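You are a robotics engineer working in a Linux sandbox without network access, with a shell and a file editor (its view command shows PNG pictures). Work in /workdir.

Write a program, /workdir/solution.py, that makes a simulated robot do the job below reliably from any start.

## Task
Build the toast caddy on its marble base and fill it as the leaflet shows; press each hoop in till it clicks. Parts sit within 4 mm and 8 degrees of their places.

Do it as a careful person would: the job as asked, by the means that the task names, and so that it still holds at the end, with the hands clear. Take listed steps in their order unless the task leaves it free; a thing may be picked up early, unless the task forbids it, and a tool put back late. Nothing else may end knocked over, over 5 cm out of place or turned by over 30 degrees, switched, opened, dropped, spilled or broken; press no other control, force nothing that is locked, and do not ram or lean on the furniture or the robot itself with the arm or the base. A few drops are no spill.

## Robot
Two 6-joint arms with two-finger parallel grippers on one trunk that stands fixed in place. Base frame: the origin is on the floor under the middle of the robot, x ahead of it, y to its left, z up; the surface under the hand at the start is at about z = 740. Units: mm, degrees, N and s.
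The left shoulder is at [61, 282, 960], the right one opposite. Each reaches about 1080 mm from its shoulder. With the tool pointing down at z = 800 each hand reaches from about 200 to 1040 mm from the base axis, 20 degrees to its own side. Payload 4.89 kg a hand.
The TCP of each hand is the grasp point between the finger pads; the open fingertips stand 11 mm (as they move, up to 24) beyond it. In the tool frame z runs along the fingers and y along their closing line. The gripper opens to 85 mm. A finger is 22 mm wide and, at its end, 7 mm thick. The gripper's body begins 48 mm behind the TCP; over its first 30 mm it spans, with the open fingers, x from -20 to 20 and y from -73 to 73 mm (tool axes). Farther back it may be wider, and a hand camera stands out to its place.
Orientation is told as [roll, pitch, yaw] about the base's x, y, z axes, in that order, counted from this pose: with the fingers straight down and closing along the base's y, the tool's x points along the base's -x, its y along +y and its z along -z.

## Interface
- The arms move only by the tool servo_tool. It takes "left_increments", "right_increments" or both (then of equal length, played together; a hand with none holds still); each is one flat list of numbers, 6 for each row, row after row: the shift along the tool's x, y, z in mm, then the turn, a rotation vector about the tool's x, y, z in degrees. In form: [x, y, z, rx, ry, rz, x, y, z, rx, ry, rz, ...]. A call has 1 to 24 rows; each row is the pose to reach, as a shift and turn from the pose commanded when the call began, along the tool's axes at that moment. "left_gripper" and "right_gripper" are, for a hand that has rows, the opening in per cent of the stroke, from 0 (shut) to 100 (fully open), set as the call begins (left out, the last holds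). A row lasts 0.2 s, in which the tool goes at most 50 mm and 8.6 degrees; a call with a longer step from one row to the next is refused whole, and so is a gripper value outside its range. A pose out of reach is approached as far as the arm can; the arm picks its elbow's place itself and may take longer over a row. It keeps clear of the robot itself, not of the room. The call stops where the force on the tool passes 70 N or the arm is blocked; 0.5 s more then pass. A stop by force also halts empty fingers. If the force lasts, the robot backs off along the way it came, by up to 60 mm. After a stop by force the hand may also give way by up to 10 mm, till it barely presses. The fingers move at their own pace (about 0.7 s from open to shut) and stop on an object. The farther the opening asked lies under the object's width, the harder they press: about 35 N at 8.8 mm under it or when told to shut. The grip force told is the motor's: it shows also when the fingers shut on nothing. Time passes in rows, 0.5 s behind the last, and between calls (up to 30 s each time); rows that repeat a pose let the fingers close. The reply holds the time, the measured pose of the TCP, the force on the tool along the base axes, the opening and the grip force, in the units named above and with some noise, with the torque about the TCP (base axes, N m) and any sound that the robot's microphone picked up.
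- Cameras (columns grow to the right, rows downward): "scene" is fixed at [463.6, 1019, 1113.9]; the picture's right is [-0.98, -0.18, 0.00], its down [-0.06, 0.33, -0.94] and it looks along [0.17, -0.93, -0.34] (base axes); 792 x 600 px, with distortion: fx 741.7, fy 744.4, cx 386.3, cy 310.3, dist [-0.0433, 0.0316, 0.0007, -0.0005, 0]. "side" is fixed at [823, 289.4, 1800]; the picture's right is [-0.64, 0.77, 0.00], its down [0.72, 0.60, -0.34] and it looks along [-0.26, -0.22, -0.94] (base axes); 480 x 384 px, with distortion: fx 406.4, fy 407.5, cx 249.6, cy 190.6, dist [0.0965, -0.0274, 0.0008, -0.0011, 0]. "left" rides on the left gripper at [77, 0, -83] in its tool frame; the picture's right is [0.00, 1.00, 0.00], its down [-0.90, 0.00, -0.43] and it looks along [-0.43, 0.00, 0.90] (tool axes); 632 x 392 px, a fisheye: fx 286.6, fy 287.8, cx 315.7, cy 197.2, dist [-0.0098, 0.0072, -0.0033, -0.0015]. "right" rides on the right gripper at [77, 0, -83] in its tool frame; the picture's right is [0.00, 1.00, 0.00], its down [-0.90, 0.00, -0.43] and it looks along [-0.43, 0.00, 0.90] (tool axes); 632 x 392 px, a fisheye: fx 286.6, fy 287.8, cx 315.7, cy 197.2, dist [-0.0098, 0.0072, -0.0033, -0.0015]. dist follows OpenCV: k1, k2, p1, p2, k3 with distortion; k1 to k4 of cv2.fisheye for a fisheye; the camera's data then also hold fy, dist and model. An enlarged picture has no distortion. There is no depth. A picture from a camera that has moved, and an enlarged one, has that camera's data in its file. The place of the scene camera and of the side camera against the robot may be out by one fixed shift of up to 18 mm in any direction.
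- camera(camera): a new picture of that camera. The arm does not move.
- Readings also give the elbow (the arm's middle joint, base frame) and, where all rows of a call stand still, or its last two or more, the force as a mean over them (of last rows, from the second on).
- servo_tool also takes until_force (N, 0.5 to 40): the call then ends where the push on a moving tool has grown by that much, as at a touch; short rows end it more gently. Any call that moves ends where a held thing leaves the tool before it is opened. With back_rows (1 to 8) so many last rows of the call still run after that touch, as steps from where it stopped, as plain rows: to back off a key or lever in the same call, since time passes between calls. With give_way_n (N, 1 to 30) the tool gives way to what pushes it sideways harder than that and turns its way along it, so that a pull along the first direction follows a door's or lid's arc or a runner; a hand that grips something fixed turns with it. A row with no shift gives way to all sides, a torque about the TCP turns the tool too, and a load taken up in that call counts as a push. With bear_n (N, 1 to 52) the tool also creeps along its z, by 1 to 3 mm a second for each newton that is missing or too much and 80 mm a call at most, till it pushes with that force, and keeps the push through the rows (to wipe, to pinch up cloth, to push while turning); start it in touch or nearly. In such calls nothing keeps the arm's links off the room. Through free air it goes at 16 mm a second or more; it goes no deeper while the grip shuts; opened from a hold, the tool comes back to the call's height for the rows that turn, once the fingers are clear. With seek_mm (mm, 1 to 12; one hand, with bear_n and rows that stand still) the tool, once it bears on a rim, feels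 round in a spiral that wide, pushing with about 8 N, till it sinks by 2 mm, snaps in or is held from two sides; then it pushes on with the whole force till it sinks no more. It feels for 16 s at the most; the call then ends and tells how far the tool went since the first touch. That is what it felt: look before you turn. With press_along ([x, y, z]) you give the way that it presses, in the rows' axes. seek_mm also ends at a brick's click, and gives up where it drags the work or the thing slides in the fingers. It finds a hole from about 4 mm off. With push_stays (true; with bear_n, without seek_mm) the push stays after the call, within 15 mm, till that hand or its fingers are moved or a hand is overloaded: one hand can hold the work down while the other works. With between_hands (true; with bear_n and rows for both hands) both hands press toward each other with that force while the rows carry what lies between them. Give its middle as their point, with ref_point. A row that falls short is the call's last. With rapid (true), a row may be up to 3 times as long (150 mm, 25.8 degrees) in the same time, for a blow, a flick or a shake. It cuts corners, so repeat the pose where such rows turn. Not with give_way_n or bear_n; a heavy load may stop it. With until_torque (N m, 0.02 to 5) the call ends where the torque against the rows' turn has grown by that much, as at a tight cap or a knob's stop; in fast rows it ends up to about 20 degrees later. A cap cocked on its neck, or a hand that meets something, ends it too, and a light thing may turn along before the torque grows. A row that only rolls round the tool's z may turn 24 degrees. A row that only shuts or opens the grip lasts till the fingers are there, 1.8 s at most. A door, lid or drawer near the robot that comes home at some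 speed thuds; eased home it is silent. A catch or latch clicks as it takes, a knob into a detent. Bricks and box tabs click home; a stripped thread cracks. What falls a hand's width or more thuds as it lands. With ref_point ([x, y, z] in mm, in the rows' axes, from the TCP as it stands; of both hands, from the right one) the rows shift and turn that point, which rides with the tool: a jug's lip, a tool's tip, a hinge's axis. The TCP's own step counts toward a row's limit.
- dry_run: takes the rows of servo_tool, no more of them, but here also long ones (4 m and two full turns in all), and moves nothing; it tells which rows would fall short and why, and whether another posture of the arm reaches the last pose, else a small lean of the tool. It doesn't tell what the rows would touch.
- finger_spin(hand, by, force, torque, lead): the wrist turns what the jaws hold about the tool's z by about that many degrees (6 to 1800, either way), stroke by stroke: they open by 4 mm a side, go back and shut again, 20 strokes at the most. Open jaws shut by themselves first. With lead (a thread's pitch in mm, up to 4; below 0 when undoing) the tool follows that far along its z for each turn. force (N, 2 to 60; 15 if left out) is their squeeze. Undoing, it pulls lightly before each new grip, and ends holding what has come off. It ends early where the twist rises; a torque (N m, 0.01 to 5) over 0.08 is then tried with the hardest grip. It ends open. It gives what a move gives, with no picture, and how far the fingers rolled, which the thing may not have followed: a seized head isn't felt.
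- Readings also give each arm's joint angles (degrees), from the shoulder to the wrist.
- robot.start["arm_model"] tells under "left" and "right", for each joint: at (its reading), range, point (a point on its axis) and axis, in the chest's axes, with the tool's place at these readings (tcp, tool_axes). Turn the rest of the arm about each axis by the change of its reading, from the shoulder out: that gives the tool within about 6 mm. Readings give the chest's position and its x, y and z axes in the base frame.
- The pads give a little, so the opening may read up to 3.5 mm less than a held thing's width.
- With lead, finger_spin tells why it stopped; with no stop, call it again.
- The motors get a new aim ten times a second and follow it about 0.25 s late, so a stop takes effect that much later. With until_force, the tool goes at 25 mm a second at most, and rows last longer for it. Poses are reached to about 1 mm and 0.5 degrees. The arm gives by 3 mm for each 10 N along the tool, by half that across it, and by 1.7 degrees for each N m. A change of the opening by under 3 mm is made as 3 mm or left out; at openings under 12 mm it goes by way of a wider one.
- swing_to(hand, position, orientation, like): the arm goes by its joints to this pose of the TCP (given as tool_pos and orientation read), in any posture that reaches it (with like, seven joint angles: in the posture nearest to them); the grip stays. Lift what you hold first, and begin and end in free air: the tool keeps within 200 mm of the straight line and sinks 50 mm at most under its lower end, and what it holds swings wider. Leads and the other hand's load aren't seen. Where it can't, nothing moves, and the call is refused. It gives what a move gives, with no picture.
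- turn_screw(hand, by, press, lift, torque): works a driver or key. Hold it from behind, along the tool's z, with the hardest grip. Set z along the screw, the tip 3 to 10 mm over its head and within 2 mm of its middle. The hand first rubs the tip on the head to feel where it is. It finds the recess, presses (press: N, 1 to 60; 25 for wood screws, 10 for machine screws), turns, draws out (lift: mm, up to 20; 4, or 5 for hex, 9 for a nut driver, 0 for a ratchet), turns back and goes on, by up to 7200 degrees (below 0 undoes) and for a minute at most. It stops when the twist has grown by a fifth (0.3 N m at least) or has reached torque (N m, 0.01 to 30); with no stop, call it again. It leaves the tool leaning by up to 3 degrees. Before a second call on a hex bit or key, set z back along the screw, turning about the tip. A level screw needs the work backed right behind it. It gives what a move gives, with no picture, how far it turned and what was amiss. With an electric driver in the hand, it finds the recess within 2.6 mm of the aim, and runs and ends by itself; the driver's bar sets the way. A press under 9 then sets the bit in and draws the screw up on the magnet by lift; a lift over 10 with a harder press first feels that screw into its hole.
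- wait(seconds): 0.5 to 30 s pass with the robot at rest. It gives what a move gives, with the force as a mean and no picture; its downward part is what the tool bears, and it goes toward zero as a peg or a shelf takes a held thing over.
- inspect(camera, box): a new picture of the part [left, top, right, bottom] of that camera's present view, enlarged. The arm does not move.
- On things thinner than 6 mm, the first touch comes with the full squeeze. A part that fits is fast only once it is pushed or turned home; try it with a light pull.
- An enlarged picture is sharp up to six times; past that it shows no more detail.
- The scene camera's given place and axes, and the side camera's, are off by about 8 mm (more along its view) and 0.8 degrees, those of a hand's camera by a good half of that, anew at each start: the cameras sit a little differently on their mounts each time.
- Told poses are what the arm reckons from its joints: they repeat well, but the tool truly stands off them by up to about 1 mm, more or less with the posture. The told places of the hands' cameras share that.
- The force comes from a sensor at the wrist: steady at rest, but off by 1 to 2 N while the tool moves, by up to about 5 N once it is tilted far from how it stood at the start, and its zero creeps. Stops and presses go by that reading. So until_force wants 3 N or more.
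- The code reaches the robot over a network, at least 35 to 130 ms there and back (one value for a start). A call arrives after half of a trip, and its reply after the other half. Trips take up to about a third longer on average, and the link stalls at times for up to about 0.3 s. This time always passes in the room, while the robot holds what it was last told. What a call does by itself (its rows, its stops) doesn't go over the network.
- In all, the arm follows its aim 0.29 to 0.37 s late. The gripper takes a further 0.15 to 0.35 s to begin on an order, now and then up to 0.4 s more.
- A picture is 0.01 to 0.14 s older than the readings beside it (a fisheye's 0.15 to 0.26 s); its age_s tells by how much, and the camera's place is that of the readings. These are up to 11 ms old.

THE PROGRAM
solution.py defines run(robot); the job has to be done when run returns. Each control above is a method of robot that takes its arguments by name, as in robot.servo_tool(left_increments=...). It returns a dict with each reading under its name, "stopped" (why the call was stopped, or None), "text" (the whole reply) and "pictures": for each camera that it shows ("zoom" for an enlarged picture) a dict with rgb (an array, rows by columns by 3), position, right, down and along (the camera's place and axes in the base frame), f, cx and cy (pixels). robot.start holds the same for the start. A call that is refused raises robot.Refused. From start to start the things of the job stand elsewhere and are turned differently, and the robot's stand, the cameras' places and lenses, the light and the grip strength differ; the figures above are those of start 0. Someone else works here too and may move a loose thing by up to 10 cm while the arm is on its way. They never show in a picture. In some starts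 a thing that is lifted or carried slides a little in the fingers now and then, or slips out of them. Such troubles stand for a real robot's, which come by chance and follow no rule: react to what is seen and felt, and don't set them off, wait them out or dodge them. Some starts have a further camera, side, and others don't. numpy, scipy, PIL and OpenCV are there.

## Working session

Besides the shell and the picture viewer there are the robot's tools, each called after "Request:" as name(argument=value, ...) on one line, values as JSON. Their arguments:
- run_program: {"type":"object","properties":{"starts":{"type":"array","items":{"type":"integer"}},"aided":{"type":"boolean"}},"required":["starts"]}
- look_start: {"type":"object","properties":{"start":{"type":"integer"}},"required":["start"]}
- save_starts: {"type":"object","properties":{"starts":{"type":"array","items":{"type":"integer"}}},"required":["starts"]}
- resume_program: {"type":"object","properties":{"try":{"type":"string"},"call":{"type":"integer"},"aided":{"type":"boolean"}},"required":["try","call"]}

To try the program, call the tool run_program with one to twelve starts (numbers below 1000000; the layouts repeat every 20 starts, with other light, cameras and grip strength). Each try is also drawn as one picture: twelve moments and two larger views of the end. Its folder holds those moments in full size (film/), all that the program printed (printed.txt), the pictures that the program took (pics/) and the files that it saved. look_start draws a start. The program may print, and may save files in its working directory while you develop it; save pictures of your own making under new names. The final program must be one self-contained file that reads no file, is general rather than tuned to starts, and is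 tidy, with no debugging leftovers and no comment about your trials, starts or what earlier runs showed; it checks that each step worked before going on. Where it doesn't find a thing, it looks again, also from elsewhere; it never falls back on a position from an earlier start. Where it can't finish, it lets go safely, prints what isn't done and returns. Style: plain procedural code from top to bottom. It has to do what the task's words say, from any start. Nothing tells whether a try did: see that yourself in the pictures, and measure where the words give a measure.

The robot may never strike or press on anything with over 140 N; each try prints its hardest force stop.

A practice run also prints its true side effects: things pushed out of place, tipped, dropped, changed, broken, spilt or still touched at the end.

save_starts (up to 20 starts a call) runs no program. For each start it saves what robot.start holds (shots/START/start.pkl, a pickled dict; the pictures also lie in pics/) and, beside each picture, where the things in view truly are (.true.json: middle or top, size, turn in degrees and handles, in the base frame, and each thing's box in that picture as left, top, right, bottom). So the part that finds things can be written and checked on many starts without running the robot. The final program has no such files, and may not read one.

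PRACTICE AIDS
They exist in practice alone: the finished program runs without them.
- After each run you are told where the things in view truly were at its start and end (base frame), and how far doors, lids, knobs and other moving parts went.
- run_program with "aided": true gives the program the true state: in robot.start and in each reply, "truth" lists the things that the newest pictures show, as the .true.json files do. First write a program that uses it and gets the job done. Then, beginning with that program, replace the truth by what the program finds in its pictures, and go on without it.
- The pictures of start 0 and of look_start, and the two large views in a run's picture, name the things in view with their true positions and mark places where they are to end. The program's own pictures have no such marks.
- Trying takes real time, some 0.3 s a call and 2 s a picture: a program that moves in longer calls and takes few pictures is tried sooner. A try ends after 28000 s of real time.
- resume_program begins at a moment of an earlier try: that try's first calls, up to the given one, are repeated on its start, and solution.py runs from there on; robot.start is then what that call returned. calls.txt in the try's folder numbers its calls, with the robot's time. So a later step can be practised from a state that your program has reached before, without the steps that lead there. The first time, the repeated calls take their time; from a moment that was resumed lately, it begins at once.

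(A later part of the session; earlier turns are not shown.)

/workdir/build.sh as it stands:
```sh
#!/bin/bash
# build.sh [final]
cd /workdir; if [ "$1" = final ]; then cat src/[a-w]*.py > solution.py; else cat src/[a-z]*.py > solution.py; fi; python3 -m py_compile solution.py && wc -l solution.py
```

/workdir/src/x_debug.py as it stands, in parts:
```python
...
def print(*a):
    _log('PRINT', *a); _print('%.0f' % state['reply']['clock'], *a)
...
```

```bash
cd /workdir && for s in 3 14 11; do awk '$1>200' runs/027_start$s/log.txt | grep -E "GRIP|PRINT|STAGED|pick pot_out" | sed -E 's/delta .*ERR/ERR/; s/cpu.*//' | cut -c1-170; echo; done
```

```text
 245.6 #157 GRIP 1 left [640.4, 258.9, 772.2] [0.1, -0.1, -3.3] tool [640.3 258.8 797. ] yaw/tilt [-3.  0. -0. -0.] open 66.0 clear 50.0 
 255.1 #161 FIT85 pick pot_outline [54] sup 0.99 [640.5, 258.9, 772.2] [0.0, -0.4, -3.2] ERR [0.5, 0.9, 0.2] true yaw 98.0 tilt 0
 271.9 #168 STAGED top
 316.4 #191 GRIP 1 left [571.5, 36.4, 834.9] [0.2, -0.1, -0.9] tool [571.5  36.3 859.7] yaw/tilt [-1.  0. -0.  0.] open 66.0 clear 50.0 
 324.6 #194 FIT88 pick pot_outline [65] sup 0.94 [571.7, 36.6, 834.9] [-0.2, -0.5, -0.9] ERR [0.7, 0.6, -0.1] true yaw 9.0 tilt 0
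 370.4 #221 GRIP 1 left [674.7, 174.0, 767.1] [15.9, -1.2, 2.1] tool [674.5 167.2 790.9] yaw/tilt [ 2. 16. -1.  0.] open 66.0 clear 33.9 
 380.5 #225 FIT98 pick pot_outline [76] sup 0.92 [674.4, 174.0, 767.0] [15.9, -1.2, 2.1] ERR [-0.6, 1.0, 0.0] true yaw -171.0 tilt 16
 404.1 #234 STAGED toplie
 436.6 #251 GRIP 1 left [567.2, 13.6, 839.5] [-0.9, -31.9, 0.3] tool [554.1  14.  860.5] yaw/tilt [  0.  -1. -32.  -0.] open 66.0 clear 50.0 
 444.7 #254 FIT101 pick pot_outline [84] sup 0.97 [567.6, 14.2, 839.6] [-0.5, -32.5, 0.5] ERR [0.6, 0.2, -0.4] true yaw -84.0 tilt 33
 482.3 #274 PRINT The caddy is built and filled.

 247.9 #157 GRIP 1 left [804.7, 240.1, 772.1] [0.0, -0.2, -0.0] tool [804.7 240.1 796.8] yaw/tilt [-0.  0. -0.  0.] open 66.0 clear 50.0 
 258.0 #161 FIT82 pick pot_outline [51] sup 1.00 [804.8, 240.4, 772.1] [0.0, -0.6, 0.0] ERR [-0.2, 0.4, 0.1] true yaw -145.0 tilt 0
 281.9 #170 STAGED toplie
 317.3 #190 GRIP 1 left [739.9, 49.5, 840.2] [-0.3, -36.2, -0.4] tool [725.3  49.8 860.1] yaw/tilt [ -1.  -0. -36.   0.] open 66.0 clear 50.0 
 325.6 #193 FIT85 pick pot_outline [61] sup 0.81 [739.4, 49.5, 839.8] [-0.7, -36.8, -0.4] ERR [0.4, 0.5, -0.2] true yaw -61.0 tilt 37
 376.8 #222 GRIP 1 left [795.2, 456.1, 772.6] [0.5, 0.2, -3.5] tool [795.3 455.9 797.4] yaw/tilt [-4.  0.  0.  0.] open 66.0 clear 50.0 
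 386.8 #226 FIT95 pick pot_outline [73] sup 0.98 [794.7, 456.5, 772.5] [0.2, -0.4, -3.7] ERR [-0.3, 0.5, 0.5] true yaw -157.0 tilt 0
 404.1 #233 STAGED top
 483.2 #273 GRIP 1 left [748.5, 28.0, 835.6] [0.1, -0.4, 0.0] tool [748.4  28.  860.3] yaw/tilt [ 0.  0. -0.  0.] open 66.0 clear 50.0 
 491.6 #276 FIT98 pick pot_outline [92] sup 0.95 [748.2, 28.0, 835.4] [0.0, -0.7, 0.0] ERR [0.2, 0.0, 0.4] true yaw -59.0 tilt 0
 530.0 #295 PRINT The caddy is built and filled.

 246.3 #164 GRIP 1 left [774.8, 451.6, 771.9] [-0.2, -0.1, -3.3] tool [774.8 451.6 796.7] yaw/tilt [-3. -0. -0. -0.] open 66.0 clear 50.0 
 255.6 #168 FIT82 pick pot_outline [55] sup 1.00 [775.0, 451.4, 771.9] [0.1, -0.4, -3.2] ERR [-0.0, -0.6, -0.1] true yaw -146.0 tilt 0
 274.4 #176 STAGED well2
 298.2 #191 GRIP 1 left [679.3, 138.2, 775.7] [-35.1, 41.7, -65.8] tool [692.7 138.3 794.2] yaw/tilt [-41. -25.   2.  -0.] open 54.0 clear -0.2 
 309.1 #195 FIT95 pick pot_outline [63] sup 0.91 [679.8, 137.0, 774.4] [-35.0, 41.9, -65.8] ERR [-0.2, -1.0, -0.6] true yaw 123.0 tilt 52
 330.8 #205 PRINT butter pot: the pot has been set down for a better grip
 350.7 #217 GRIP 1 left [389.5, 68.8, 762.2] [-0.1, -0.4, -0.0] tool [389.3  68.8 786.9] yaw/tilt [-0. -0. -0. -0.] open 66.0 clear 50.0 
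 360.2 #221 FIT98 pick pot_outline [69] sup 0.98 [389.6, 69.1, 762.1] [-0.0, -0.6, 0.0] ERR [-0.4, 0.1, 0.1] true yaw -82.0 tilt 0
 405.3 #248 GRIP 1 left [554.8, 105.8, 762.0] [-0.1, -0.1, 0.0] tool [554.8 105.8 786.8] yaw/tilt [ 0. -0. -0.  0.] open 66.0 clear 50.0 
 414.9 #252 FIT108 pick pot_outline [80] sup 0.97 [554.9, 105.7, 761.9] [0.0, -0.5, 0.1] ERR [-0.1, -0.3, -0.1] true yaw -89.0 tilt 0
 434.3 #260 STAGED well2
 465.1 #276 GRIP 1 right [718.7, -18.6, 774.3] [-18.1, -10.8, -82.5] tool [725.9 -14.8 797.6] yaw/tilt [-85. -18.  -3.  -0.] open 66.0 clear 8.4 
 477.5 #281 FIT115 pick pot_outline [88] sup 0.72 [719.0, -17.8, 774.0] [-18.1, -10.8, -82.5] ERR [0.0, 0.2, 0.0] true yaw 9.0 tilt 20
 516.7 #301 PRINT The caddy is built and filled.
```

View /workdir/v/leaf.png

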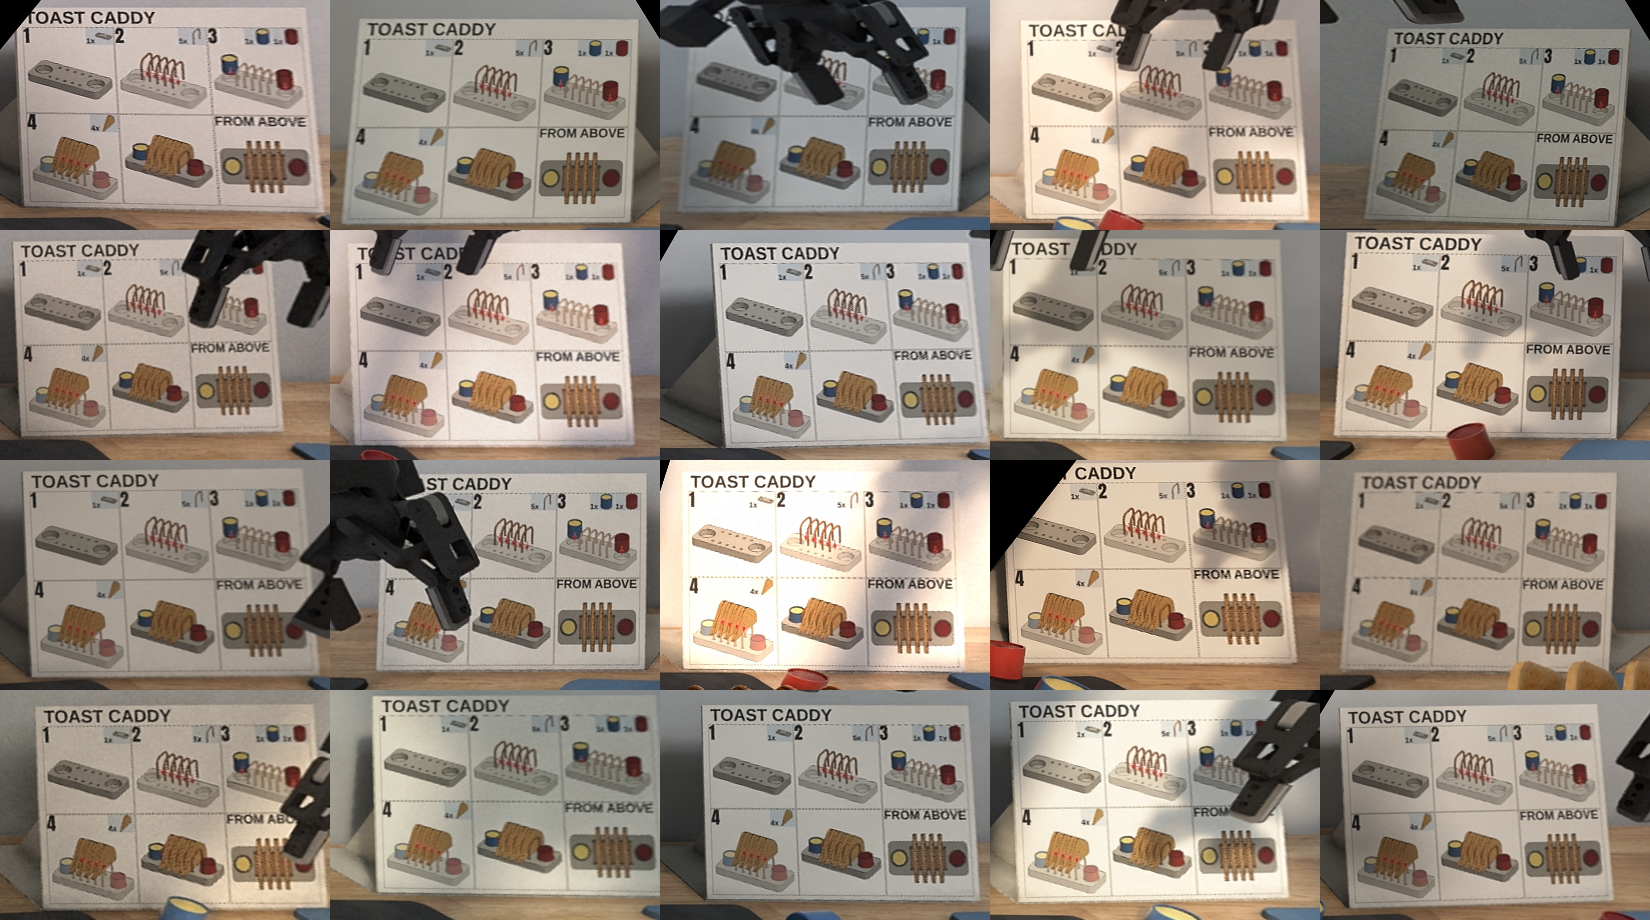

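```bash
cd /workdir && rm -f src/y_*.py && ./build.sh
```

```text
1778 solution.py
```

Request:
run_program(starts=[100,101,102,103,104,105,106,107,108,109], aided=true)

```text
start 100: the program ran to its end; ended at 512 s after 309 calls; force stops 0; side effects: none; picture: runs/028_start100/film.png
truly, at the start (base frame, mm): marble caddy base middle [670.0, 97.0, 751.0], turned -4.0 degrees; red jam pot middle [498.0, 416.0, 762.0], turned -93.0 degrees; blue butter pot middle [599.0, 571.0, 762.0], turned -144.0 degrees; toast triangle middle [675.0, -106.0, 788.0], turned 0.0 degrees; toast triangle middle [675.0, -172.0, 788.0], turned 0.0 degrees; toast triangle middle [675.0, -238.0, 788.0], turned 0.0 degrees; toast triangle middle [675.0, -304.0, 788.0], turned 0.0 degrees; copper hoop middle [634.0, 485.0, 783.0], turned 0.0 degrees; copper hoop middle [634.0, 435.0, 783.0], turned 0.0 degrees; copper hoop middle [634.0, 385.0, 783.0], turned 0.0 degrees; copper hoop middle [634.0, 335.0, 783.0], turned 0.0 degrees; copper hoop middle [634.0, 285.0, 783.0], turned 0.0 degrees; blue cooling board middle [694.0, -205.0, 759.0], turned -90.0 degrees; napkin middle [677.0, -470.0, 763.0], its own corners [[683.0, -485.0, 741.0], [740.0, -551.0, 745.0], [752.0, -479.0, 771.0], [557.0, -383.0, 743.0]], 23% lying open; black parts board middle [694.0, 385.0, 752.0], turned -90.0 degrees
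truly, at the end (base frame, mm): marble caddy base middle [670.0, 97.0, 751.0], turned -4.0 degrees; red jam pot middle [663.0, 14.0, 768.0], turned 59.0 degrees; blue butter pot middle [675.0, 180.0, 768.0], turned 122.0 degrees; toast triangle middle [673.0, 133.0, 800.0], turned -4.0 degrees; toast triangle middle [671.0, 110.0, 800.0], turned -3.0 degrees; toast triangle middle [668.0, 85.0, 800.0], turned -4.0 degrees; toast triangle middle [667.0, 61.0, 800.0], turned -4.0 degrees; copper hoop middle [666.0, 49.0, 779.0], turned -4.0 degrees; copper hoop middle [668.0, 73.0, 779.0], turned -4.0 degrees; copper hoop middle [670.0, 97.0, 779.0], turned -4.0 degrees; copper hoop middle [671.0, 121.0, 779.0], turned -4.0 degrees; copper hoop middle [673.0, 145.0, 779.0], turned -4.0 degrees; napkin middle [677.0, -470.0, 763.0], its own corners [[683.0, -485.0, 741.0], [740.0, -551.0, 745.0], [752.0, -479.0, 771.0], [557.0, -383.0, 743.0]], 23% lying open; black parts board middle [694.0, 385.0, 752.0], turned -90.0 degrees
512 The caddy is built and filled.

start 101: the program ran to its end; ended at 490 s after 312 calls; force stops 0; side effects: none; picture: runs/028_start101/film.png
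truly, at the start (base frame, mm): marble caddy base middle [654.0, -17.0, 751.0], turned 2.0 degrees; red jam pot middle [776.0, 102.0, 762.0], turned 2.0 degrees; blue butter pot middle [775.0, 313.0, 772.0], turned 8.0 degrees; toast triangle middle [674.0, -207.0, 788.0], turned 0.0 degrees; toast triangle middle [674.0, -273.0, 788.0], turned 0.0 degrees; toast triangle middle [674.0, -339.0, 788.0], turned 0.0 degrees; toast triangle middle [674.0, -405.0, 788.0], turned 0.0 degrees; copper hoop middle [623.0, 396.0, 783.0], turned 1.0 degrees; copper hoop middle [625.0, 346.0, 783.0], turned 1.0 degrees; copper hoop middle [626.0, 296.0, 783.0], turned 1.0 degrees; copper hoop middle [627.0, 246.0, 783.0], turned 1.0 degrees; copper hoop middle [628.0, 196.0, 783.0], turned 1.0 degrees; blue cooling board middle [693.0, -306.0, 759.0], turned -90.0 degrees; black parts board middle [686.0, 297.0, 752.0], turned -89.0 degrees; napkin middle [676.0, -570.0, 763.0], its own corners [[683.0, -585.0, 741.0], [739.0, -651.0, 745.0], [752.0, -579.0, 771.0], [557.0, -483.0, 743.0]], 23% lying open
truly, at the end (base frame, mm): marble caddy base middle [653.0, -17.0, 751.0], turned 2.0 degrees; red jam pot middle [657.0, -101.0, 768.0], turned -31.0 degrees; blue butter pot middle [650.0, 65.0, 768.0], turned -76.0 degrees; toast triangle middle [650.0, 20.0, 800.0], turned 2.0 degrees; toast triangle middle [651.0, -3.0, 800.0], turned 3.0 degrees; toast triangle middle [652.0, -28.0, 800.0], turned 3.0 degrees; toast triangle middle [654.0, -52.0, 800.0], turned 3.0 degrees; copper hoop middle [655.0, -65.0, 779.0], turned 2.0 degrees; copper hoop middle [654.0, -41.0, 779.0], turned 2.0 degrees; copper hoop middle [653.0, -17.0, 779.0], turned 3.0 degrees; copper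 hoop middle [652.0, 7.0, 779.0], turned 2.0 degrees; copper hoop middle [651.0, 31.0, 779.0], turned 3.0 degrees; napkin middle [676.0, -570.0, 763.0], its own corners [[683.0, -585.0, 741.0], [739.0, -651.0, 745.0], [752.0, -579.0, 771.0], [557.0, -483.0, 743.0]], 23% lying open; black parts board middle [686.0, 297.0, 752.0], turned -89.0 degrees; blue cooling board middle [693.0, -306.0, 759.0], turned -90.0 degrees
490 The caddy is built and filled.

start 102: the program ran to its end; ended at 460 s after 303 calls; force stops 0; side effects: none; picture: runs/028_start102/film.png
truly, at the start (base frame, mm): marble caddy base middle [586.0, -71.0, 751.0], turned 2.0 degrees; red jam pot middle [539.0, 416.0, 767.0], turned -171.0 degrees; blue butter pot middle [687.0, 361.0, 772.0], turned 22.0 degrees; toast triangle middle [575.0, -256.0, 788.0], turned 0.0 degrees; toast triangle middle [575.0, -322.0, 788.0], turned 0.0 degrees; toast triangle middle [575.0, -388.0, 788.0], turned 0.0 degrees; toast triangle middle [575.0, -454.0, 788.0], turned 0.0 degrees; copper hoop middle [531.0, 349.0, 783.0], turned -3.0 degrees; copper hoop middle [529.0, 299.0, 783.0], turned -3.0 degrees; copper hoop middle [526.0, 249.0, 783.0], turned -3.0 degrees; copper hoop middle [523.0, 200.0, 783.0], turned -3.0 degrees; copper hoop middle [520.0, 150.0, 783.0], turned -3.0 degrees; blue cooling board middle [594.0, -355.0, 759.0], turned -90.0 degrees; napkin middle [577.0, -620.0, 763.0], its own corners [[583.0, -635.0, 741.0], [640.0, -701.0, 745.0], [652.0, -629.0, 771.0], [457.0, -533.0, 743.0]], 23% lying open; black parts board middle [586.0, 246.0, 752.0], turned -93.0 degrees; leaflet middle [858.0, -53.0, 873.0], turned -90.0 degrees
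truly, at the end (base frame, mm): marble caddy base middle [586.0, -71.0, 751.0], turned 2.0 degrees; red jam pot middle [587.0, -155.0, 768.0], turned -80.0 degrees; blue butter pot middle [583.0, 10.0, 768.0], turned -65.0 degrees; toast triangle middle [584.0, -35.0, 800.0], turned 2.0 degrees; toast triangle middle [585.0, -59.0, 800.0], turned 2.0 degrees; toast triangle middle [585.0, -82.0, 800.0], turned 3.0 degrees; toast triangle middle [586.0, -106.0, 800.0], turned 2.0 degrees; copper hoop middle [587.0, -119.0, 779.0], turned 1.0 degrees; copper hoop middle [586.0, -95.0, 779.0], turned 2.0 degrees; copper hoop middle [586.0, -71.0, 779.0], turned 1.0 degrees; copper hoop middle [585.0, -47.0, 779.0], turned 1.0 degrees; copper hoop middle [585.0, -23.0, 779.0], turned 1.0 degrees; napkin middle [577.0, -620.0, 763.0], its own corners [[583.0, -635.0, 741.0], [640.0, -701.0, 745.0], [652.0, -629.0, 771.0], [457.0, -533.0, 743.0]], 23% lying open; blue cooling board middle [594.0, -355.0, 759.0], turned -90.0 degrees; black parts board middle [586.0, 246.0, 752.0], turned -93.0 degrees
460 The caddy is built and filled.

start 103: the program ran to its end; ended at 478 s after 302 calls; force stops 0; side effects: none; picture: runs/028_start103/film.png
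truly, at the start (base frame, mm): marble caddy base middle [568.0, 26.0, 751.0], turned 0.0 degrees; red jam pot middle [675.0, 174.0, 767.0], turned -171.0 degrees; blue butter pot middle [640.0, 258.0, 772.0], turned 98.0 degrees; toast triangle middle [575.0, -156.0, 788.0], turned 0.0 degrees; toast triangle middle [575.0, -222.0, 788.0], turned 0.0 degrees; toast triangle middle [575.0, -288.0, 788.0], turned 0.0 degrees; toast triangle middle [575.0, -354.0, 788.0], turned 0.0 degrees; copper hoop middle [530.0, 445.0, 783.0], turned 0.0 degrees; copper hoop middle [530.0, 395.0, 783.0], turned 0.0 degrees; copper hoop middle [530.0, 345.0, 783.0], turned 0.0 degrees; copper hoop middle [530.0, 295.0, 783.0], turned 0.0 degrees; copper hoop middle [530.0, 245.0, 783.0], turned 0.0 degrees; blue cooling board middle [594.0, -255.0, 759.0], turned -90.0 degrees; black parts board middle [590.0, 345.0, 752.0], turned -90.0 degrees; napkin middle [576.0, -520.0, 763.0], its own corners [[583.0, -535.0, 741.0], [639.0, -601.0, 745.0], [652.0, -529.0, 771.0], [457.0, -433.0, 743.0]], 23% lying open
truly, at the end (base frame, mm): marble caddy base middle [568.0, 25.0, 751.0], turned 0.0 degrees; red jam pot middle [568.0, -58.0, 768.0], turned -81.0 degrees; blue butter pot middle [569.0, 108.0, 768.0], turned 11.0 degrees; toast triangle middle [568.0, 60.0, 800.0], turned 0.0 degrees; toast triangle middle [568.0, 36.0, 800.0], turned 0.0 degrees; toast triangle middle [567.0, 14.0, 800.0], turned 0.0 degrees; toast triangle middle [567.0, -12.0, 800.0], turned 0.0 degrees; copper hoop middle [568.0, -23.0, 779.0], turned 0.0 degrees; copper hoop middle [568.0, 1.0, 779.0], turned -1.0 degrees; copper hoop middle [568.0, 25.0, 779.0], turned -1.0 degrees; copper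 hoop middle [568.0, 49.0, 779.0], turned 0.0 degrees; copper hoop middle [568.0, 73.0, 779.0], turned -1.0 degrees; napkin middle [576.0, -520.0, 763.0], its own corners [[583.0, -535.0, 741.0], [639.0, -601.0, 745.0], [652.0, -529.0, 771.0], [457.0, -433.0, 743.0]], 23% lying open; black parts board middle [590.0, 345.0, 752.0], turned -90.0 degrees; blue cooling board middle [594.0, -255.0, 759.0], turned -90.0 degrees
478 The caddy is built and filled.

start 104: the program ran to its end; ended at 525 s after 312 calls; force stops 0; side effects: none; picture: runs/028_start104/film.png
truly, at the start (base frame, mm): marble caddy base middle [645.0, -5.0, 751.0], turned 11.0 degrees; red jam pot middle [501.0, 173.0, 762.0], turned 91.0 degrees; blue butter pot middle [529.0, 256.0, 768.0], turned 83.0 degrees; toast triangle middle [665.0, -202.0, 788.0], turned -3.0 degrees; toast triangle middle [661.0, -268.0, 788.0], turned -3.0 degrees; toast triangle middle [657.0, -334.0, 788.0], turned -3.0 degrees; toast triangle middle [653.0, -399.0, 788.0], turned -3.0 degrees; copper hoop middle [634.0, 385.0, 783.0], turned 0.0 degrees; copper hoop middle [634.0, 335.0, 783.0], turned 0.0 degrees; copper hoop middle [634.0, 285.0, 783.0], turned 0.0 degrees; copper hoop middle [634.0, 235.0, 783.0], turned 0.0 degrees; copper hoop middle [634.0, 185.0, 783.0], turned 0.0 degrees; black parts board middle [694.0, 285.0, 752.0], turned -90.0 degrees; blue cooling board middle [678.0, -302.0, 759.0], turned -93.0 degrees; napkin middle [677.0, -570.0, 763.0], its own corners [[683.0, -585.0, 741.0], [740.0, -651.0, 745.0], [752.0, -579.0, 771.0], [557.0, -483.0, 743.0]], 23% lying open; leaflet middle [959.0, 6.0, 873.0], turned -93.0 degrees
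truly, at the end (base frame, mm): marble caddy base middle [645.0, -5.0, 751.0], turned 11.0 degrees; red jam pot middle [661.0, -86.0, 768.0], turned -178.0 degrees; blue butter pot middle [629.0, 77.0, 768.0], turned 4.0 degrees; toast triangle middle [637.0, 31.0, 800.0], turned 11.0 degrees; toast triangle middle [643.0, 7.0, 800.0], turned 11.0 degrees; toast triangle middle [647.0, -16.0, 800.0], turned 11.0 degrees; toast triangle middle [651.0, -40.0, 800.0], turned 11.0 degrees; copper hoop middle [654.0, -52.0, 779.0], turned 11.0 degrees; copper hoop middle [649.0, -28.0, 779.0], turned 10.0 degrees; copper hoop middle [645.0, -5.0, 779.0], turned 11.0 degrees; copper hoop middle [640.0, 19.0, 779.0], turned 10.0 degrees; copper hoop middle [636.0, 42.0, 779.0], turned 10.0 degrees; napkin middle [677.0, -570.0, 763.0], its own corners [[683.0, -585.0, 741.0], [740.0, -651.0, 745.0], [752.0, -579.0, 771.0], [557.0, -483.0, 743.0]], 23% lying open; blue cooling board middle [678.0, -302.0, 759.0], turned -93.0 degrees; black parts board middle [694.0, 285.0, 752.0], turned -90.0 degrees
525 The caddy is built and filled.

start 105: the program ran to its end; ended at 476 s after 303 calls; force stops 0; side effects: none; picture: runs/028_start105/film.png
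truly, at the start (base frame, mm): marble caddy base middle [648.0, -54.0, 751.0], turned -2.0 degrees; red jam pot middle [533.0, -30.0, 762.0], turned 81.0 degrees; blue butter pot middle [603.0, 404.0, 767.0], turned 153.0 degrees; toast triangle middle [610.0, -249.0, 788.0], turned -4.0 degrees; toast triangle middle [605.0, -315.0, 788.0], turned -4.0 degrees; toast triangle middle [600.0, -380.0, 788.0], turned -4.0 degrees; toast triangle middle [596.0, -446.0, 788.0], turned -4.0 degrees; copper hoop middle [584.0, 335.0, 783.0], turned 0.0 degrees; copper hoop middle [584.0, 285.0, 783.0], turned 0.0 degrees; copper hoop middle [584.0, 235.0, 783.0], turned 0.0 degrees; copper hoop middle [584.0, 185.0, 783.0], turned 0.0 degrees; copper hoop middle [584.0, 135.0, 783.0], turned 0.0 degrees; blue cooling board middle [622.0, -349.0, 759.0], turned -94.0 degrees; black parts board middle [644.0, 235.0, 752.0], turned -90.0 degrees; napkin middle [627.0, -620.0, 763.0], its own corners [[633.0, -635.0, 741.0], [690.0, -701.0, 745.0], [702.0, -629.0, 771.0], [507.0, -533.0, 743.0]], 23% lying open
truly, at the end (base frame, mm): marble caddy base middle [647.0, -55.0, 751.0], turned -2.0 degrees; red jam pot middle [644.0, -138.0, 768.0], turned 169.0 degrees; blue butter pot middle [651.0, 29.0, 768.0], turned 61.0 degrees; toast triangle middle [648.0, -19.0, 800.0], turned -2.0 degrees; toast triangle middle [648.0, -42.0, 800.0], turned -2.0 degrees; toast triangle middle [645.0, -66.0, 800.0], turned -2.0 degrees; toast triangle middle [645.0, -89.0, 800.0], turned -2.0 degrees; copper hoop middle [645.0, -103.0, 779.0], turned -2.0 degrees; copper hoop middle [646.0, -79.0, 779.0], turned -2.0 degrees; copper hoop middle [647.0, -55.0, 779.0], turned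 -2.0 degrees; copper hoop middle [648.0, -31.0, 779.0], turned -2.0 degrees; copper hoop middle [649.0, -7.0, 779.0], turned -2.0 degrees; napkin middle [627.0, -620.0, 763.0], its own corners [[633.0, -635.0, 741.0], [690.0, -701.0, 745.0], [702.0, -629.0, 771.0], [507.0, -533.0, 743.0]], 23% lying open; blue cooling board middle [622.0, -349.0, 759.0], turned -94.0 degrees; black parts board middle [644.0, 235.0, 752.0], turned -90.0 degrees
476 The caddy is built and filled.

start 106: the program ran to its end; ended at 547 s after 340 calls; force stops 0; side effects: none; picture: runs/028_start106/film.png
truly, at the start (base frame, mm): marble caddy base middle [644.0, -2.0, 751.0], turned 7.0 degrees; red jam pot middle [697.0, 245.0, 772.0], turned 61.0 degrees; blue butter pot middle [705.0, 413.0, 772.0], turned 85.0 degrees; toast triangle middle [596.0, -202.0, 788.0], turned 4.0 degrees; toast triangle middle [601.0, -267.0, 788.0], turned 4.0 degrees; toast triangle middle [606.0, -333.0, 788.0], turned 4.0 degrees; toast triangle middle [612.0, -399.0, 788.0], turned 4.0 degrees; copper hoop middle [584.0, 385.0, 783.0], turned 0.0 degrees; copper hoop middle [584.0, 335.0, 783.0], turned 0.0 degrees; copper hoop middle [584.0, 285.0, 783.0], turned 0.0 degrees; copper hoop middle [584.0, 235.0, 783.0], turned 0.0 degrees; copper hoop middle [584.0, 185.0, 783.0], turned 0.0 degrees; blue cooling board middle [623.0, -299.0, 759.0], turned -86.0 degrees; black parts board middle [644.0, 285.0, 752.0], turned -90.0 degrees; napkin middle [627.0, -570.0, 763.0], its own corners [[633.0, -585.0, 741.0], [690.0, -651.0, 745.0], [702.0, -579.0, 771.0], [507.0, -483.0, 743.0]], 23% lying open; leaflet middle [896.0, -10.0, 873.0], turned -90.0 degrees
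truly, at the end (base frame, mm): marble caddy base middle [644.0, -1.0, 751.0], turned 7.0 degrees; red jam pot middle [655.0, -83.0, 768.0], turned 161.0 degrees; blue butter pot middle [634.0, 81.0, 768.0], turned 4.0 degrees; toast triangle middle [641.0, 36.0, 800.0], turned 8.0 degrees; toast triangle middle [643.0, 11.0, 800.0], turned 7.0 degrees; toast triangle middle [646.0, -13.0, 800.0], turned 7.0 degrees; toast triangle middle [648.0, -36.0, 800.0], turned 7.0 degrees; copper hoop middle [650.0, -49.0, 779.0], turned 7.0 degrees; copper hoop middle [647.0, -25.0, 779.0], turned 7.0 degrees; copper hoop middle [644.0, -1.0, 779.0], turned 7.0 degrees; copper hoop middle [641.0, 22.0, 779.0], turned 6.0 degrees; copper hoop middle [638.0, 46.0, 779.0], turned 7.0 degrees; napkin middle [627.0, -570.0, 763.0], its own corners [[633.0, -585.0, 741.0], [690.0, -651.0, 745.0], [702.0, -579.0, 771.0], [507.0, -483.0, 743.0]], 23% lying open; blue cooling board middle [623.0, -299.0, 759.0], turned -86.0 degrees; black parts board middle [644.0, 285.0, 752.0], turned -90.0 degrees
294 butter pot: the pot is not where it was
546 The caddy is built and filled.

start 107: the program ran to its end; ended at 491 s after 314 calls; force stops 0; side effects: none; picture: runs/028_start107/film.png
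truly, at the start (base frame, mm): marble caddy base middle [675.0, 37.0, 751.0], turned 8.0 degrees; red jam pot middle [720.0, 389.0, 772.0], turned 104.0 degrees; blue butter pot middle [600.0, 519.0, 762.0], turned -23.0 degrees; toast triangle middle [675.0, -156.0, 788.0], turned 0.0 degrees; toast triangle middle [675.0, -222.0, 788.0], turned 0.0 degrees; toast triangle middle [675.0, -288.0, 788.0], turned 0.0 degrees; toast triangle middle [675.0, -354.0, 788.0], turned 0.0 degrees; copper hoop middle [634.0, 435.0, 783.0], turned 0.0 degrees; copper hoop middle [634.0, 385.0, 783.0], turned 0.0 degrees; copper hoop middle [634.0, 335.0, 783.0], turned 0.0 degrees; copper hoop middle [634.0, 285.0, 783.0], turned 0.0 degrees; copper hoop middle [634.0, 235.0, 783.0], turned 0.0 degrees; blue cooling board middle [694.0, -255.0, 759.0], turned -90.0 degrees; napkin middle [676.0, -520.0, 763.0], its own corners [[683.0, -535.0, 741.0], [739.0, -601.0, 745.0], [752.0, -529.0, 771.0], [557.0, -433.0, 743.0]], 23% lying open; black parts board middle [694.0, 335.0, 752.0], turned -90.0 degrees
truly, at the end (base frame, mm): marble caddy base middle [675.0, 38.0, 751.0], turned 8.0 degrees; red jam pot middle [688.0, -45.0, 768.0], turned -160.0 degrees; blue butter pot middle [663.0, 119.0, 768.0], turned -104.0 degrees; toast triangle middle [669.0, 74.0, 800.0], turned 9.0 degrees; toast triangle middle [673.0, 50.0, 800.0], turned 9.0 degrees; toast triangle middle [677.0, 26.0, 800.0], turned 9.0 degrees; toast triangle middle [680.0, 2.0, 800.0], turned 9.0 degrees; copper hoop middle [682.0, -10.0, 779.0], turned 9.0 degrees; copper hoop middle [679.0, 14.0, 779.0], turned 8.0 degrees; copper hoop middle [675.0, 38.0, 779.0], turned 9.0 degrees; copper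 hoop middle [672.0, 61.0, 779.0], turned 9.0 degrees; copper hoop middle [668.0, 85.0, 779.0], turned 8.0 degrees; napkin middle [676.0, -520.0, 763.0], its own corners [[683.0, -535.0, 741.0], [739.0, -601.0, 745.0], [752.0, -529.0, 771.0], [557.0, -433.0, 743.0]], 23% lying open; black parts board middle [694.0, 335.0, 752.0], turned -90.0 degrees; blue cooling board middle [694.0, -255.0, 759.0], turned -90.0 degrees
491 The caddy is built and filled.

start 108: the program ran to its end; ended at 462 s after 296 calls; force stops 0; side effects: none; picture: runs/028_start108/film.png
truly, at the start (base frame, mm): marble caddy base middle [578.0, 147.0, 751.0], turned -8.0 degrees; red jam pot middle [465.0, 259.0, 762.0], turned -28.0 degrees; blue butter pot middle [463.0, 535.0, 772.0], turned 177.0 degrees; toast triangle middle [560.0, -59.0, 788.0], turned 0.0 degrees; toast triangle middle [560.0, -125.0, 788.0], turned 0.0 degrees; toast triangle middle [559.0, -191.0, 788.0], turned 0.0 degrees; toast triangle middle [559.0, -257.0, 788.0], turned 0.0 degrees; copper hoop middle [534.0, 535.0, 783.0], turned 0.0 degrees; copper hoop middle [534.0, 485.0, 783.0], turned 0.0 degrees; copper hoop middle [534.0, 435.0, 783.0], turned 0.0 degrees; copper hoop middle [534.0, 385.0, 783.0], turned 0.0 degrees; copper hoop middle [534.0, 335.0, 783.0], turned 0.0 degrees; blue cooling board middle [579.0, -158.0, 759.0], turned -90.0 degrees; black parts board middle [594.0, 435.0, 752.0], turned -90.0 degrees; napkin middle [576.0, -420.0, 763.0], its own corners [[583.0, -435.0, 741.0], [639.0, -501.0, 745.0], [652.0, -429.0, 771.0], [457.0, -333.0, 743.0]], 23% lying open; leaflet middle [856.0, 137.0, 873.0], turned -91.0 degrees
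truly, at the end (base frame, mm): marble caddy base middle [578.0, 146.0, 751.0], turned -8.0 degrees; red jam pot middle [566.0, 64.0, 768.0], turned 54.0 degrees; blue butter pot middle [588.0, 228.0, 768.0], turned 86.0 degrees; toast triangle middle [582.0, 184.0, 800.0], turned -7.0 degrees; toast triangle middle [579.0, 159.0, 800.0], turned -7.0 degrees; toast triangle middle [576.0, 136.0, 800.0], turned -7.0 degrees; toast triangle middle [572.0, 112.0, 800.0], turned -7.0 degrees; copper hoop middle [571.0, 99.0, 779.0], turned -8.0 degrees; copper hoop middle [574.0, 123.0, 779.0], turned -8.0 degrees; copper hoop middle [578.0, 146.0, 779.0], turned -8.0 degrees; copper hoop middle [581.0, 170.0, 779.0], turned -8.0 degrees; copper hoop middle [584.0, 194.0, 779.0], turned -8.0 degrees; napkin middle [576.0, -420.0, 763.0], its own corners [[583.0, -435.0, 741.0], [639.0, -501.0, 745.0], [652.0, -429.0, 771.0], [457.0, -333.0, 743.0]], 23% lying open; black parts board middle [594.0, 435.0, 752.0], turned -90.0 degrees
462 The caddy is built and filled.

start 109: the program ran to its end; ended at 504 s after 313 calls; force stops 0; side effects: none; picture: runs/028_start109/film.png
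truly, at the start (base frame, mm): marble caddy base middle [598.0, 51.0, 751.0], turned -18.0 degrees; red jam pot middle [759.0, 23.0, 762.0], turned 3.0 degrees; blue butter pot middle [446.0, 405.0, 762.0], turned -95.0 degrees; toast triangle middle [625.0, -156.0, 788.0], turned 0.0 degrees; toast triangle middle [625.0, -222.0, 788.0], turned 0.0 degrees; toast triangle middle [625.0, -288.0, 788.0], turned 0.0 degrees; toast triangle middle [625.0, -354.0, 788.0], turned 0.0 degrees; copper hoop middle [582.0, 465.0, 783.0], turned -2.0 degrees; copper hoop middle [580.0, 415.0, 783.0], turned -2.0 degrees; copper hoop middle [578.0, 365.0, 783.0], turned -2.0 degrees; copper hoop middle [576.0, 315.0, 783.0], turned -2.0 degrees; copper hoop middle [574.0, 265.0, 783.0], turned -2.0 degrees; black parts board middle [638.0, 363.0, 752.0], turned -92.0 degrees; blue cooling board middle [644.0, -255.0, 759.0], turned -90.0 degrees; leaflet middle [900.0, 56.0, 873.0], turned -90.0 degrees
truly, at the end (base frame, mm): marble caddy base middle [597.0, 51.0, 751.0], turned -18.0 degrees; red jam pot middle [572.0, -29.0, 768.0], turned 77.0 degrees; blue butter pot middle [623.0, 131.0, 768.0], turned -117.0 degrees; toast triangle middle [610.0, 86.0, 800.0], turned -17.0 degrees; toast triangle middle [602.0, 62.0, 800.0], turned -17.0 degrees; toast triangle middle [594.0, 40.0, 800.0], turned -17.0 degrees; toast triangle middle [587.0, 17.0, 800.0], turned -18.0 degrees; copper hoop middle [583.0, 5.0, 779.0], turned -18.0 degrees; copper hoop middle [590.0, 28.0, 779.0], turned -18.0 degrees; copper hoop middle [597.0, 51.0, 779.0], turned -18.0 degrees; copper hoop middle [605.0, 74.0, 779.0], turned -18.0 degrees; copper hoop middle [612.0, 97.0, 779.0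], turned -18.0 degrees; napkin middle [626.0, -520.0, 763.0], its own corners [[633.0, -535.0, 741.0], [689.0, -601.0, 745.0], [702.0, -529.0, 771.0], [507.0, -433.0, 743.0]], 23% lying open; black parts board middle [638.0, 363.0, 752.0], turned -92.0 degrees; blue cooling board middle [644.0, -255.0, 759.0], turned -90.0 degrees
504 The caddy is built and filled.
```

```bash
cd /workdir && cat > dev/margins.py <<'E'
import sys,glob,re,collections,numpy as np
S=collections.defaultdict(list); 
for run in sorted(sum([glob.glob('/workdir/runs/'+a+'*') for a in sys.argv[1:]],[])):
    L=open(run+'/log.txt').read().split('\n'); ctx=''; snaps=0; F=0; thuds=0; slides=[]
    for l in L:
        m=re.search(r'> (\w+)',l)
        if m and m.group(1) in('line_up','pose_in_seat','pick','install','calibrate_camera','hand_over'): ctx=m.group(1)
        m=re.search(r'FIT(\d+) (\w+) (\w+)_outline \S.*?sup (\S+)',l)
        if m:
            e=re.search(r'ERR \[(.*?)\]',l); e=np.linalg.norm(eval(e.group(1))) if e else 0
            S[(m.group(2)+('/'+ctx if m.group(2)=='fit_or_widen' else ''),m.group(3))].append((float(m.group(4)),e,run[-3:],m.group(1)))
            if m.group(2)=='fit_or_widen' and ctx=='line_up':
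                d=re.search(r'delta \[(.*?)\] \[(.*?)\]',l); a=np.linalg.norm(eval(d.group(1))); b=np.linalg.norm(eval(d.group(2)))
                if a>4 or b>5: slides.append((m.group(3),round(a,1),round(b,1)))
        m=re.search(r'servo .* F \[(.*?)\]',l)
        if m: F=max(F,np.linalg.norm(eval(m.group(1)))); snaps+=('snap' in l or 'click' in l); thuds+='thud' in l
    print(run[-12:],'snaps',snaps,'thuds',thuds,'maxF %.0f'%F,'slides',slides,L[-2][-24:])
for k,v in sorted(S.items()):
    v.sort(); s=np.array([x[0] for x in v]); good=[x for x in v if x[0]>0.6]
    print('%-34s %-6s n=%3d'%(*k,len(v)),'low',[(x[0],x[2],x[3]) for x in v[:3]],'med %.2f'%np.median(s),'maxerr',max([(round(x[1],1),x[2],x[3]) for x in good] or [0]))
E
python3 dev/margins.py 028 | sed 's/np.float64//g'
```

```text
028_start100 snaps 5 thuds 0 maxF 12 slides []  END real 585 s cpu 11 s
028_start101 snaps 5 thuds 0 maxF 13 slides []  END real 563 s cpu 12 s
028_start102 snaps 5 thuds 0 maxF 13 slides [('hoop', (5.4), (5.0)), ('pot', (5.5), (0.2))]  END real 548 s cpu 11 s
028_start103 snaps 5 thuds 0 maxF 12 slides []  END real 559 s cpu 12 s
028_start104 snaps 5 thuds 0 maxF 13 slides []  END real 585 s cpu 11 s
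028_start105 snaps 5 thuds 0 maxF 15 slides [('pot', (5.8), (0.5))]  END real 546 s cpu 12 s
028_start106 snaps 5 thuds 0 maxF 16 slides []  END real 618 s cpu 13 s
028_start107 snaps 5 thuds 0 maxF 16 slides []  END real 563 s cpu 12 s
028_start108 snaps 5 thuds 0 maxF 13 slides []  END real 528 s cpu 12 s
028_start109 snaps 5 thuds 0 maxF 13 slides []  END real 574 s cpu 12 s
calibrate                          base   n= 80 low [(0.92, '108', '9'), (0.93, '102', '4'), (0.94, '100', '9')] med 1.00 maxerr ((9.8), '106', '2')
examine_pot                        pot    n= 54 low [(0.29, '109', '82'), (0.29, '109', '83'), (0.41, '101', '92')] med 0.95 maxerr ((1.9), '101', '81')
find_base                          base   n= 20 low [(1.0, '106', '5'), (1.0, '107', '5'), (1.0, '109', '5')] med 1.00 maxerr ((9.5), '106', '0')
find_toast                         toast  n=100 low [(0.02, '109', '134'), (0.03, '100', '133'), (0.04, '107', '132')] med 0.10 maxerr ((2.2), '102', '139')
fit_or_widen/line_up               hoop   n= 53 low [(0.61, '103', '20'), (0.61, '103', '35'), (0.61, '103', '36')] med 0.73 maxerr ((1.5), '102', '62')
fit_or_widen/line_up               pot    n= 22 low [(0.7, '106', '89'), (0.71, '100', '86'), (0.71, '104', '88')] med 0.77 maxerr ((1.7), '102', '89')
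fit_or_widen/line_up               toast  n= 40 low [(0.83, '103', '130'), (0.83, '106', '118'), (0.84, '109', '118')] med 0.88 maxerr ((2.3), '102', '132')
fit_or_widen/pose_in_seat          hoop   n= 50 low [(0.96, '103', '24'), (0.97, '100', '65'), (0.97, '103', '67')] med 0.98 maxerr ((1.6), '105', '23')
fit_or_widen/pose_in_seat          pot    n= 20 low [(0.86, '107', '99'), (0.87, '109', '92'), (0.87, '108', '89')] med 0.93 maxerr ((1.4), '105', '89')
fit_or_widen/pose_in_seat          toast  n= 40 low [(0.83, '104', '132'), (0.85, '107', '118'), (0.85, '108', '129')] med 0.89 maxerr ((1.6), '109', '132')
hand_over                          pot    n=  4 low [(0.88, '109', '85'), (0.95, '104', '95'), (0.96, '100', '93')] med 0.95 maxerr ((1.8), '101', '99')
hoops_in_stand                     hoop   n=250 low [(0.03, '104', '25'), (0.03, '106', '53'), (0.04, '109', '55')] med 0.89 maxerr ((2.4), '101', '29')
hoops_in_stand                     stand  n= 50 low [(0.89, '102', '10'), (0.89, '108', '10'), (0.89, '108', '24')] med 0.95 maxerr (0, '109', '66')
pick                               hoop   n= 50 low [(0.67, '107', '58'), (0.84, '109', '72'), (0.86, '101', '44')] med 0.90 maxerr ((1.9), '107', '16')
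pick                               pot    n= 21 low [(0.04, '106', '82'), (0.85, '109', '84'), (0.9, '101', '98')] med 0.96 maxerr ((1.4), '103', '86')
pick                               toast  n= 40 low [(0.94, '103', '115'), (0.95, '107', '111'), (0.95, '107', '101')] med 0.97 maxerr ((1.3), '101', '141')
refit_base                         base   n=333 low [(0.55, '102', '145'), (0.56, '106', '142'), (0.56, '103', '143')] med 0.87 maxerr ((1.5), '102', '86')
registered                         base   n=223 low [(0.52, '108', '140'), (0.53, '107', '140'), (0.53, '108', '107')] med 0.78 maxerr ((1.8), '103', '129')
```

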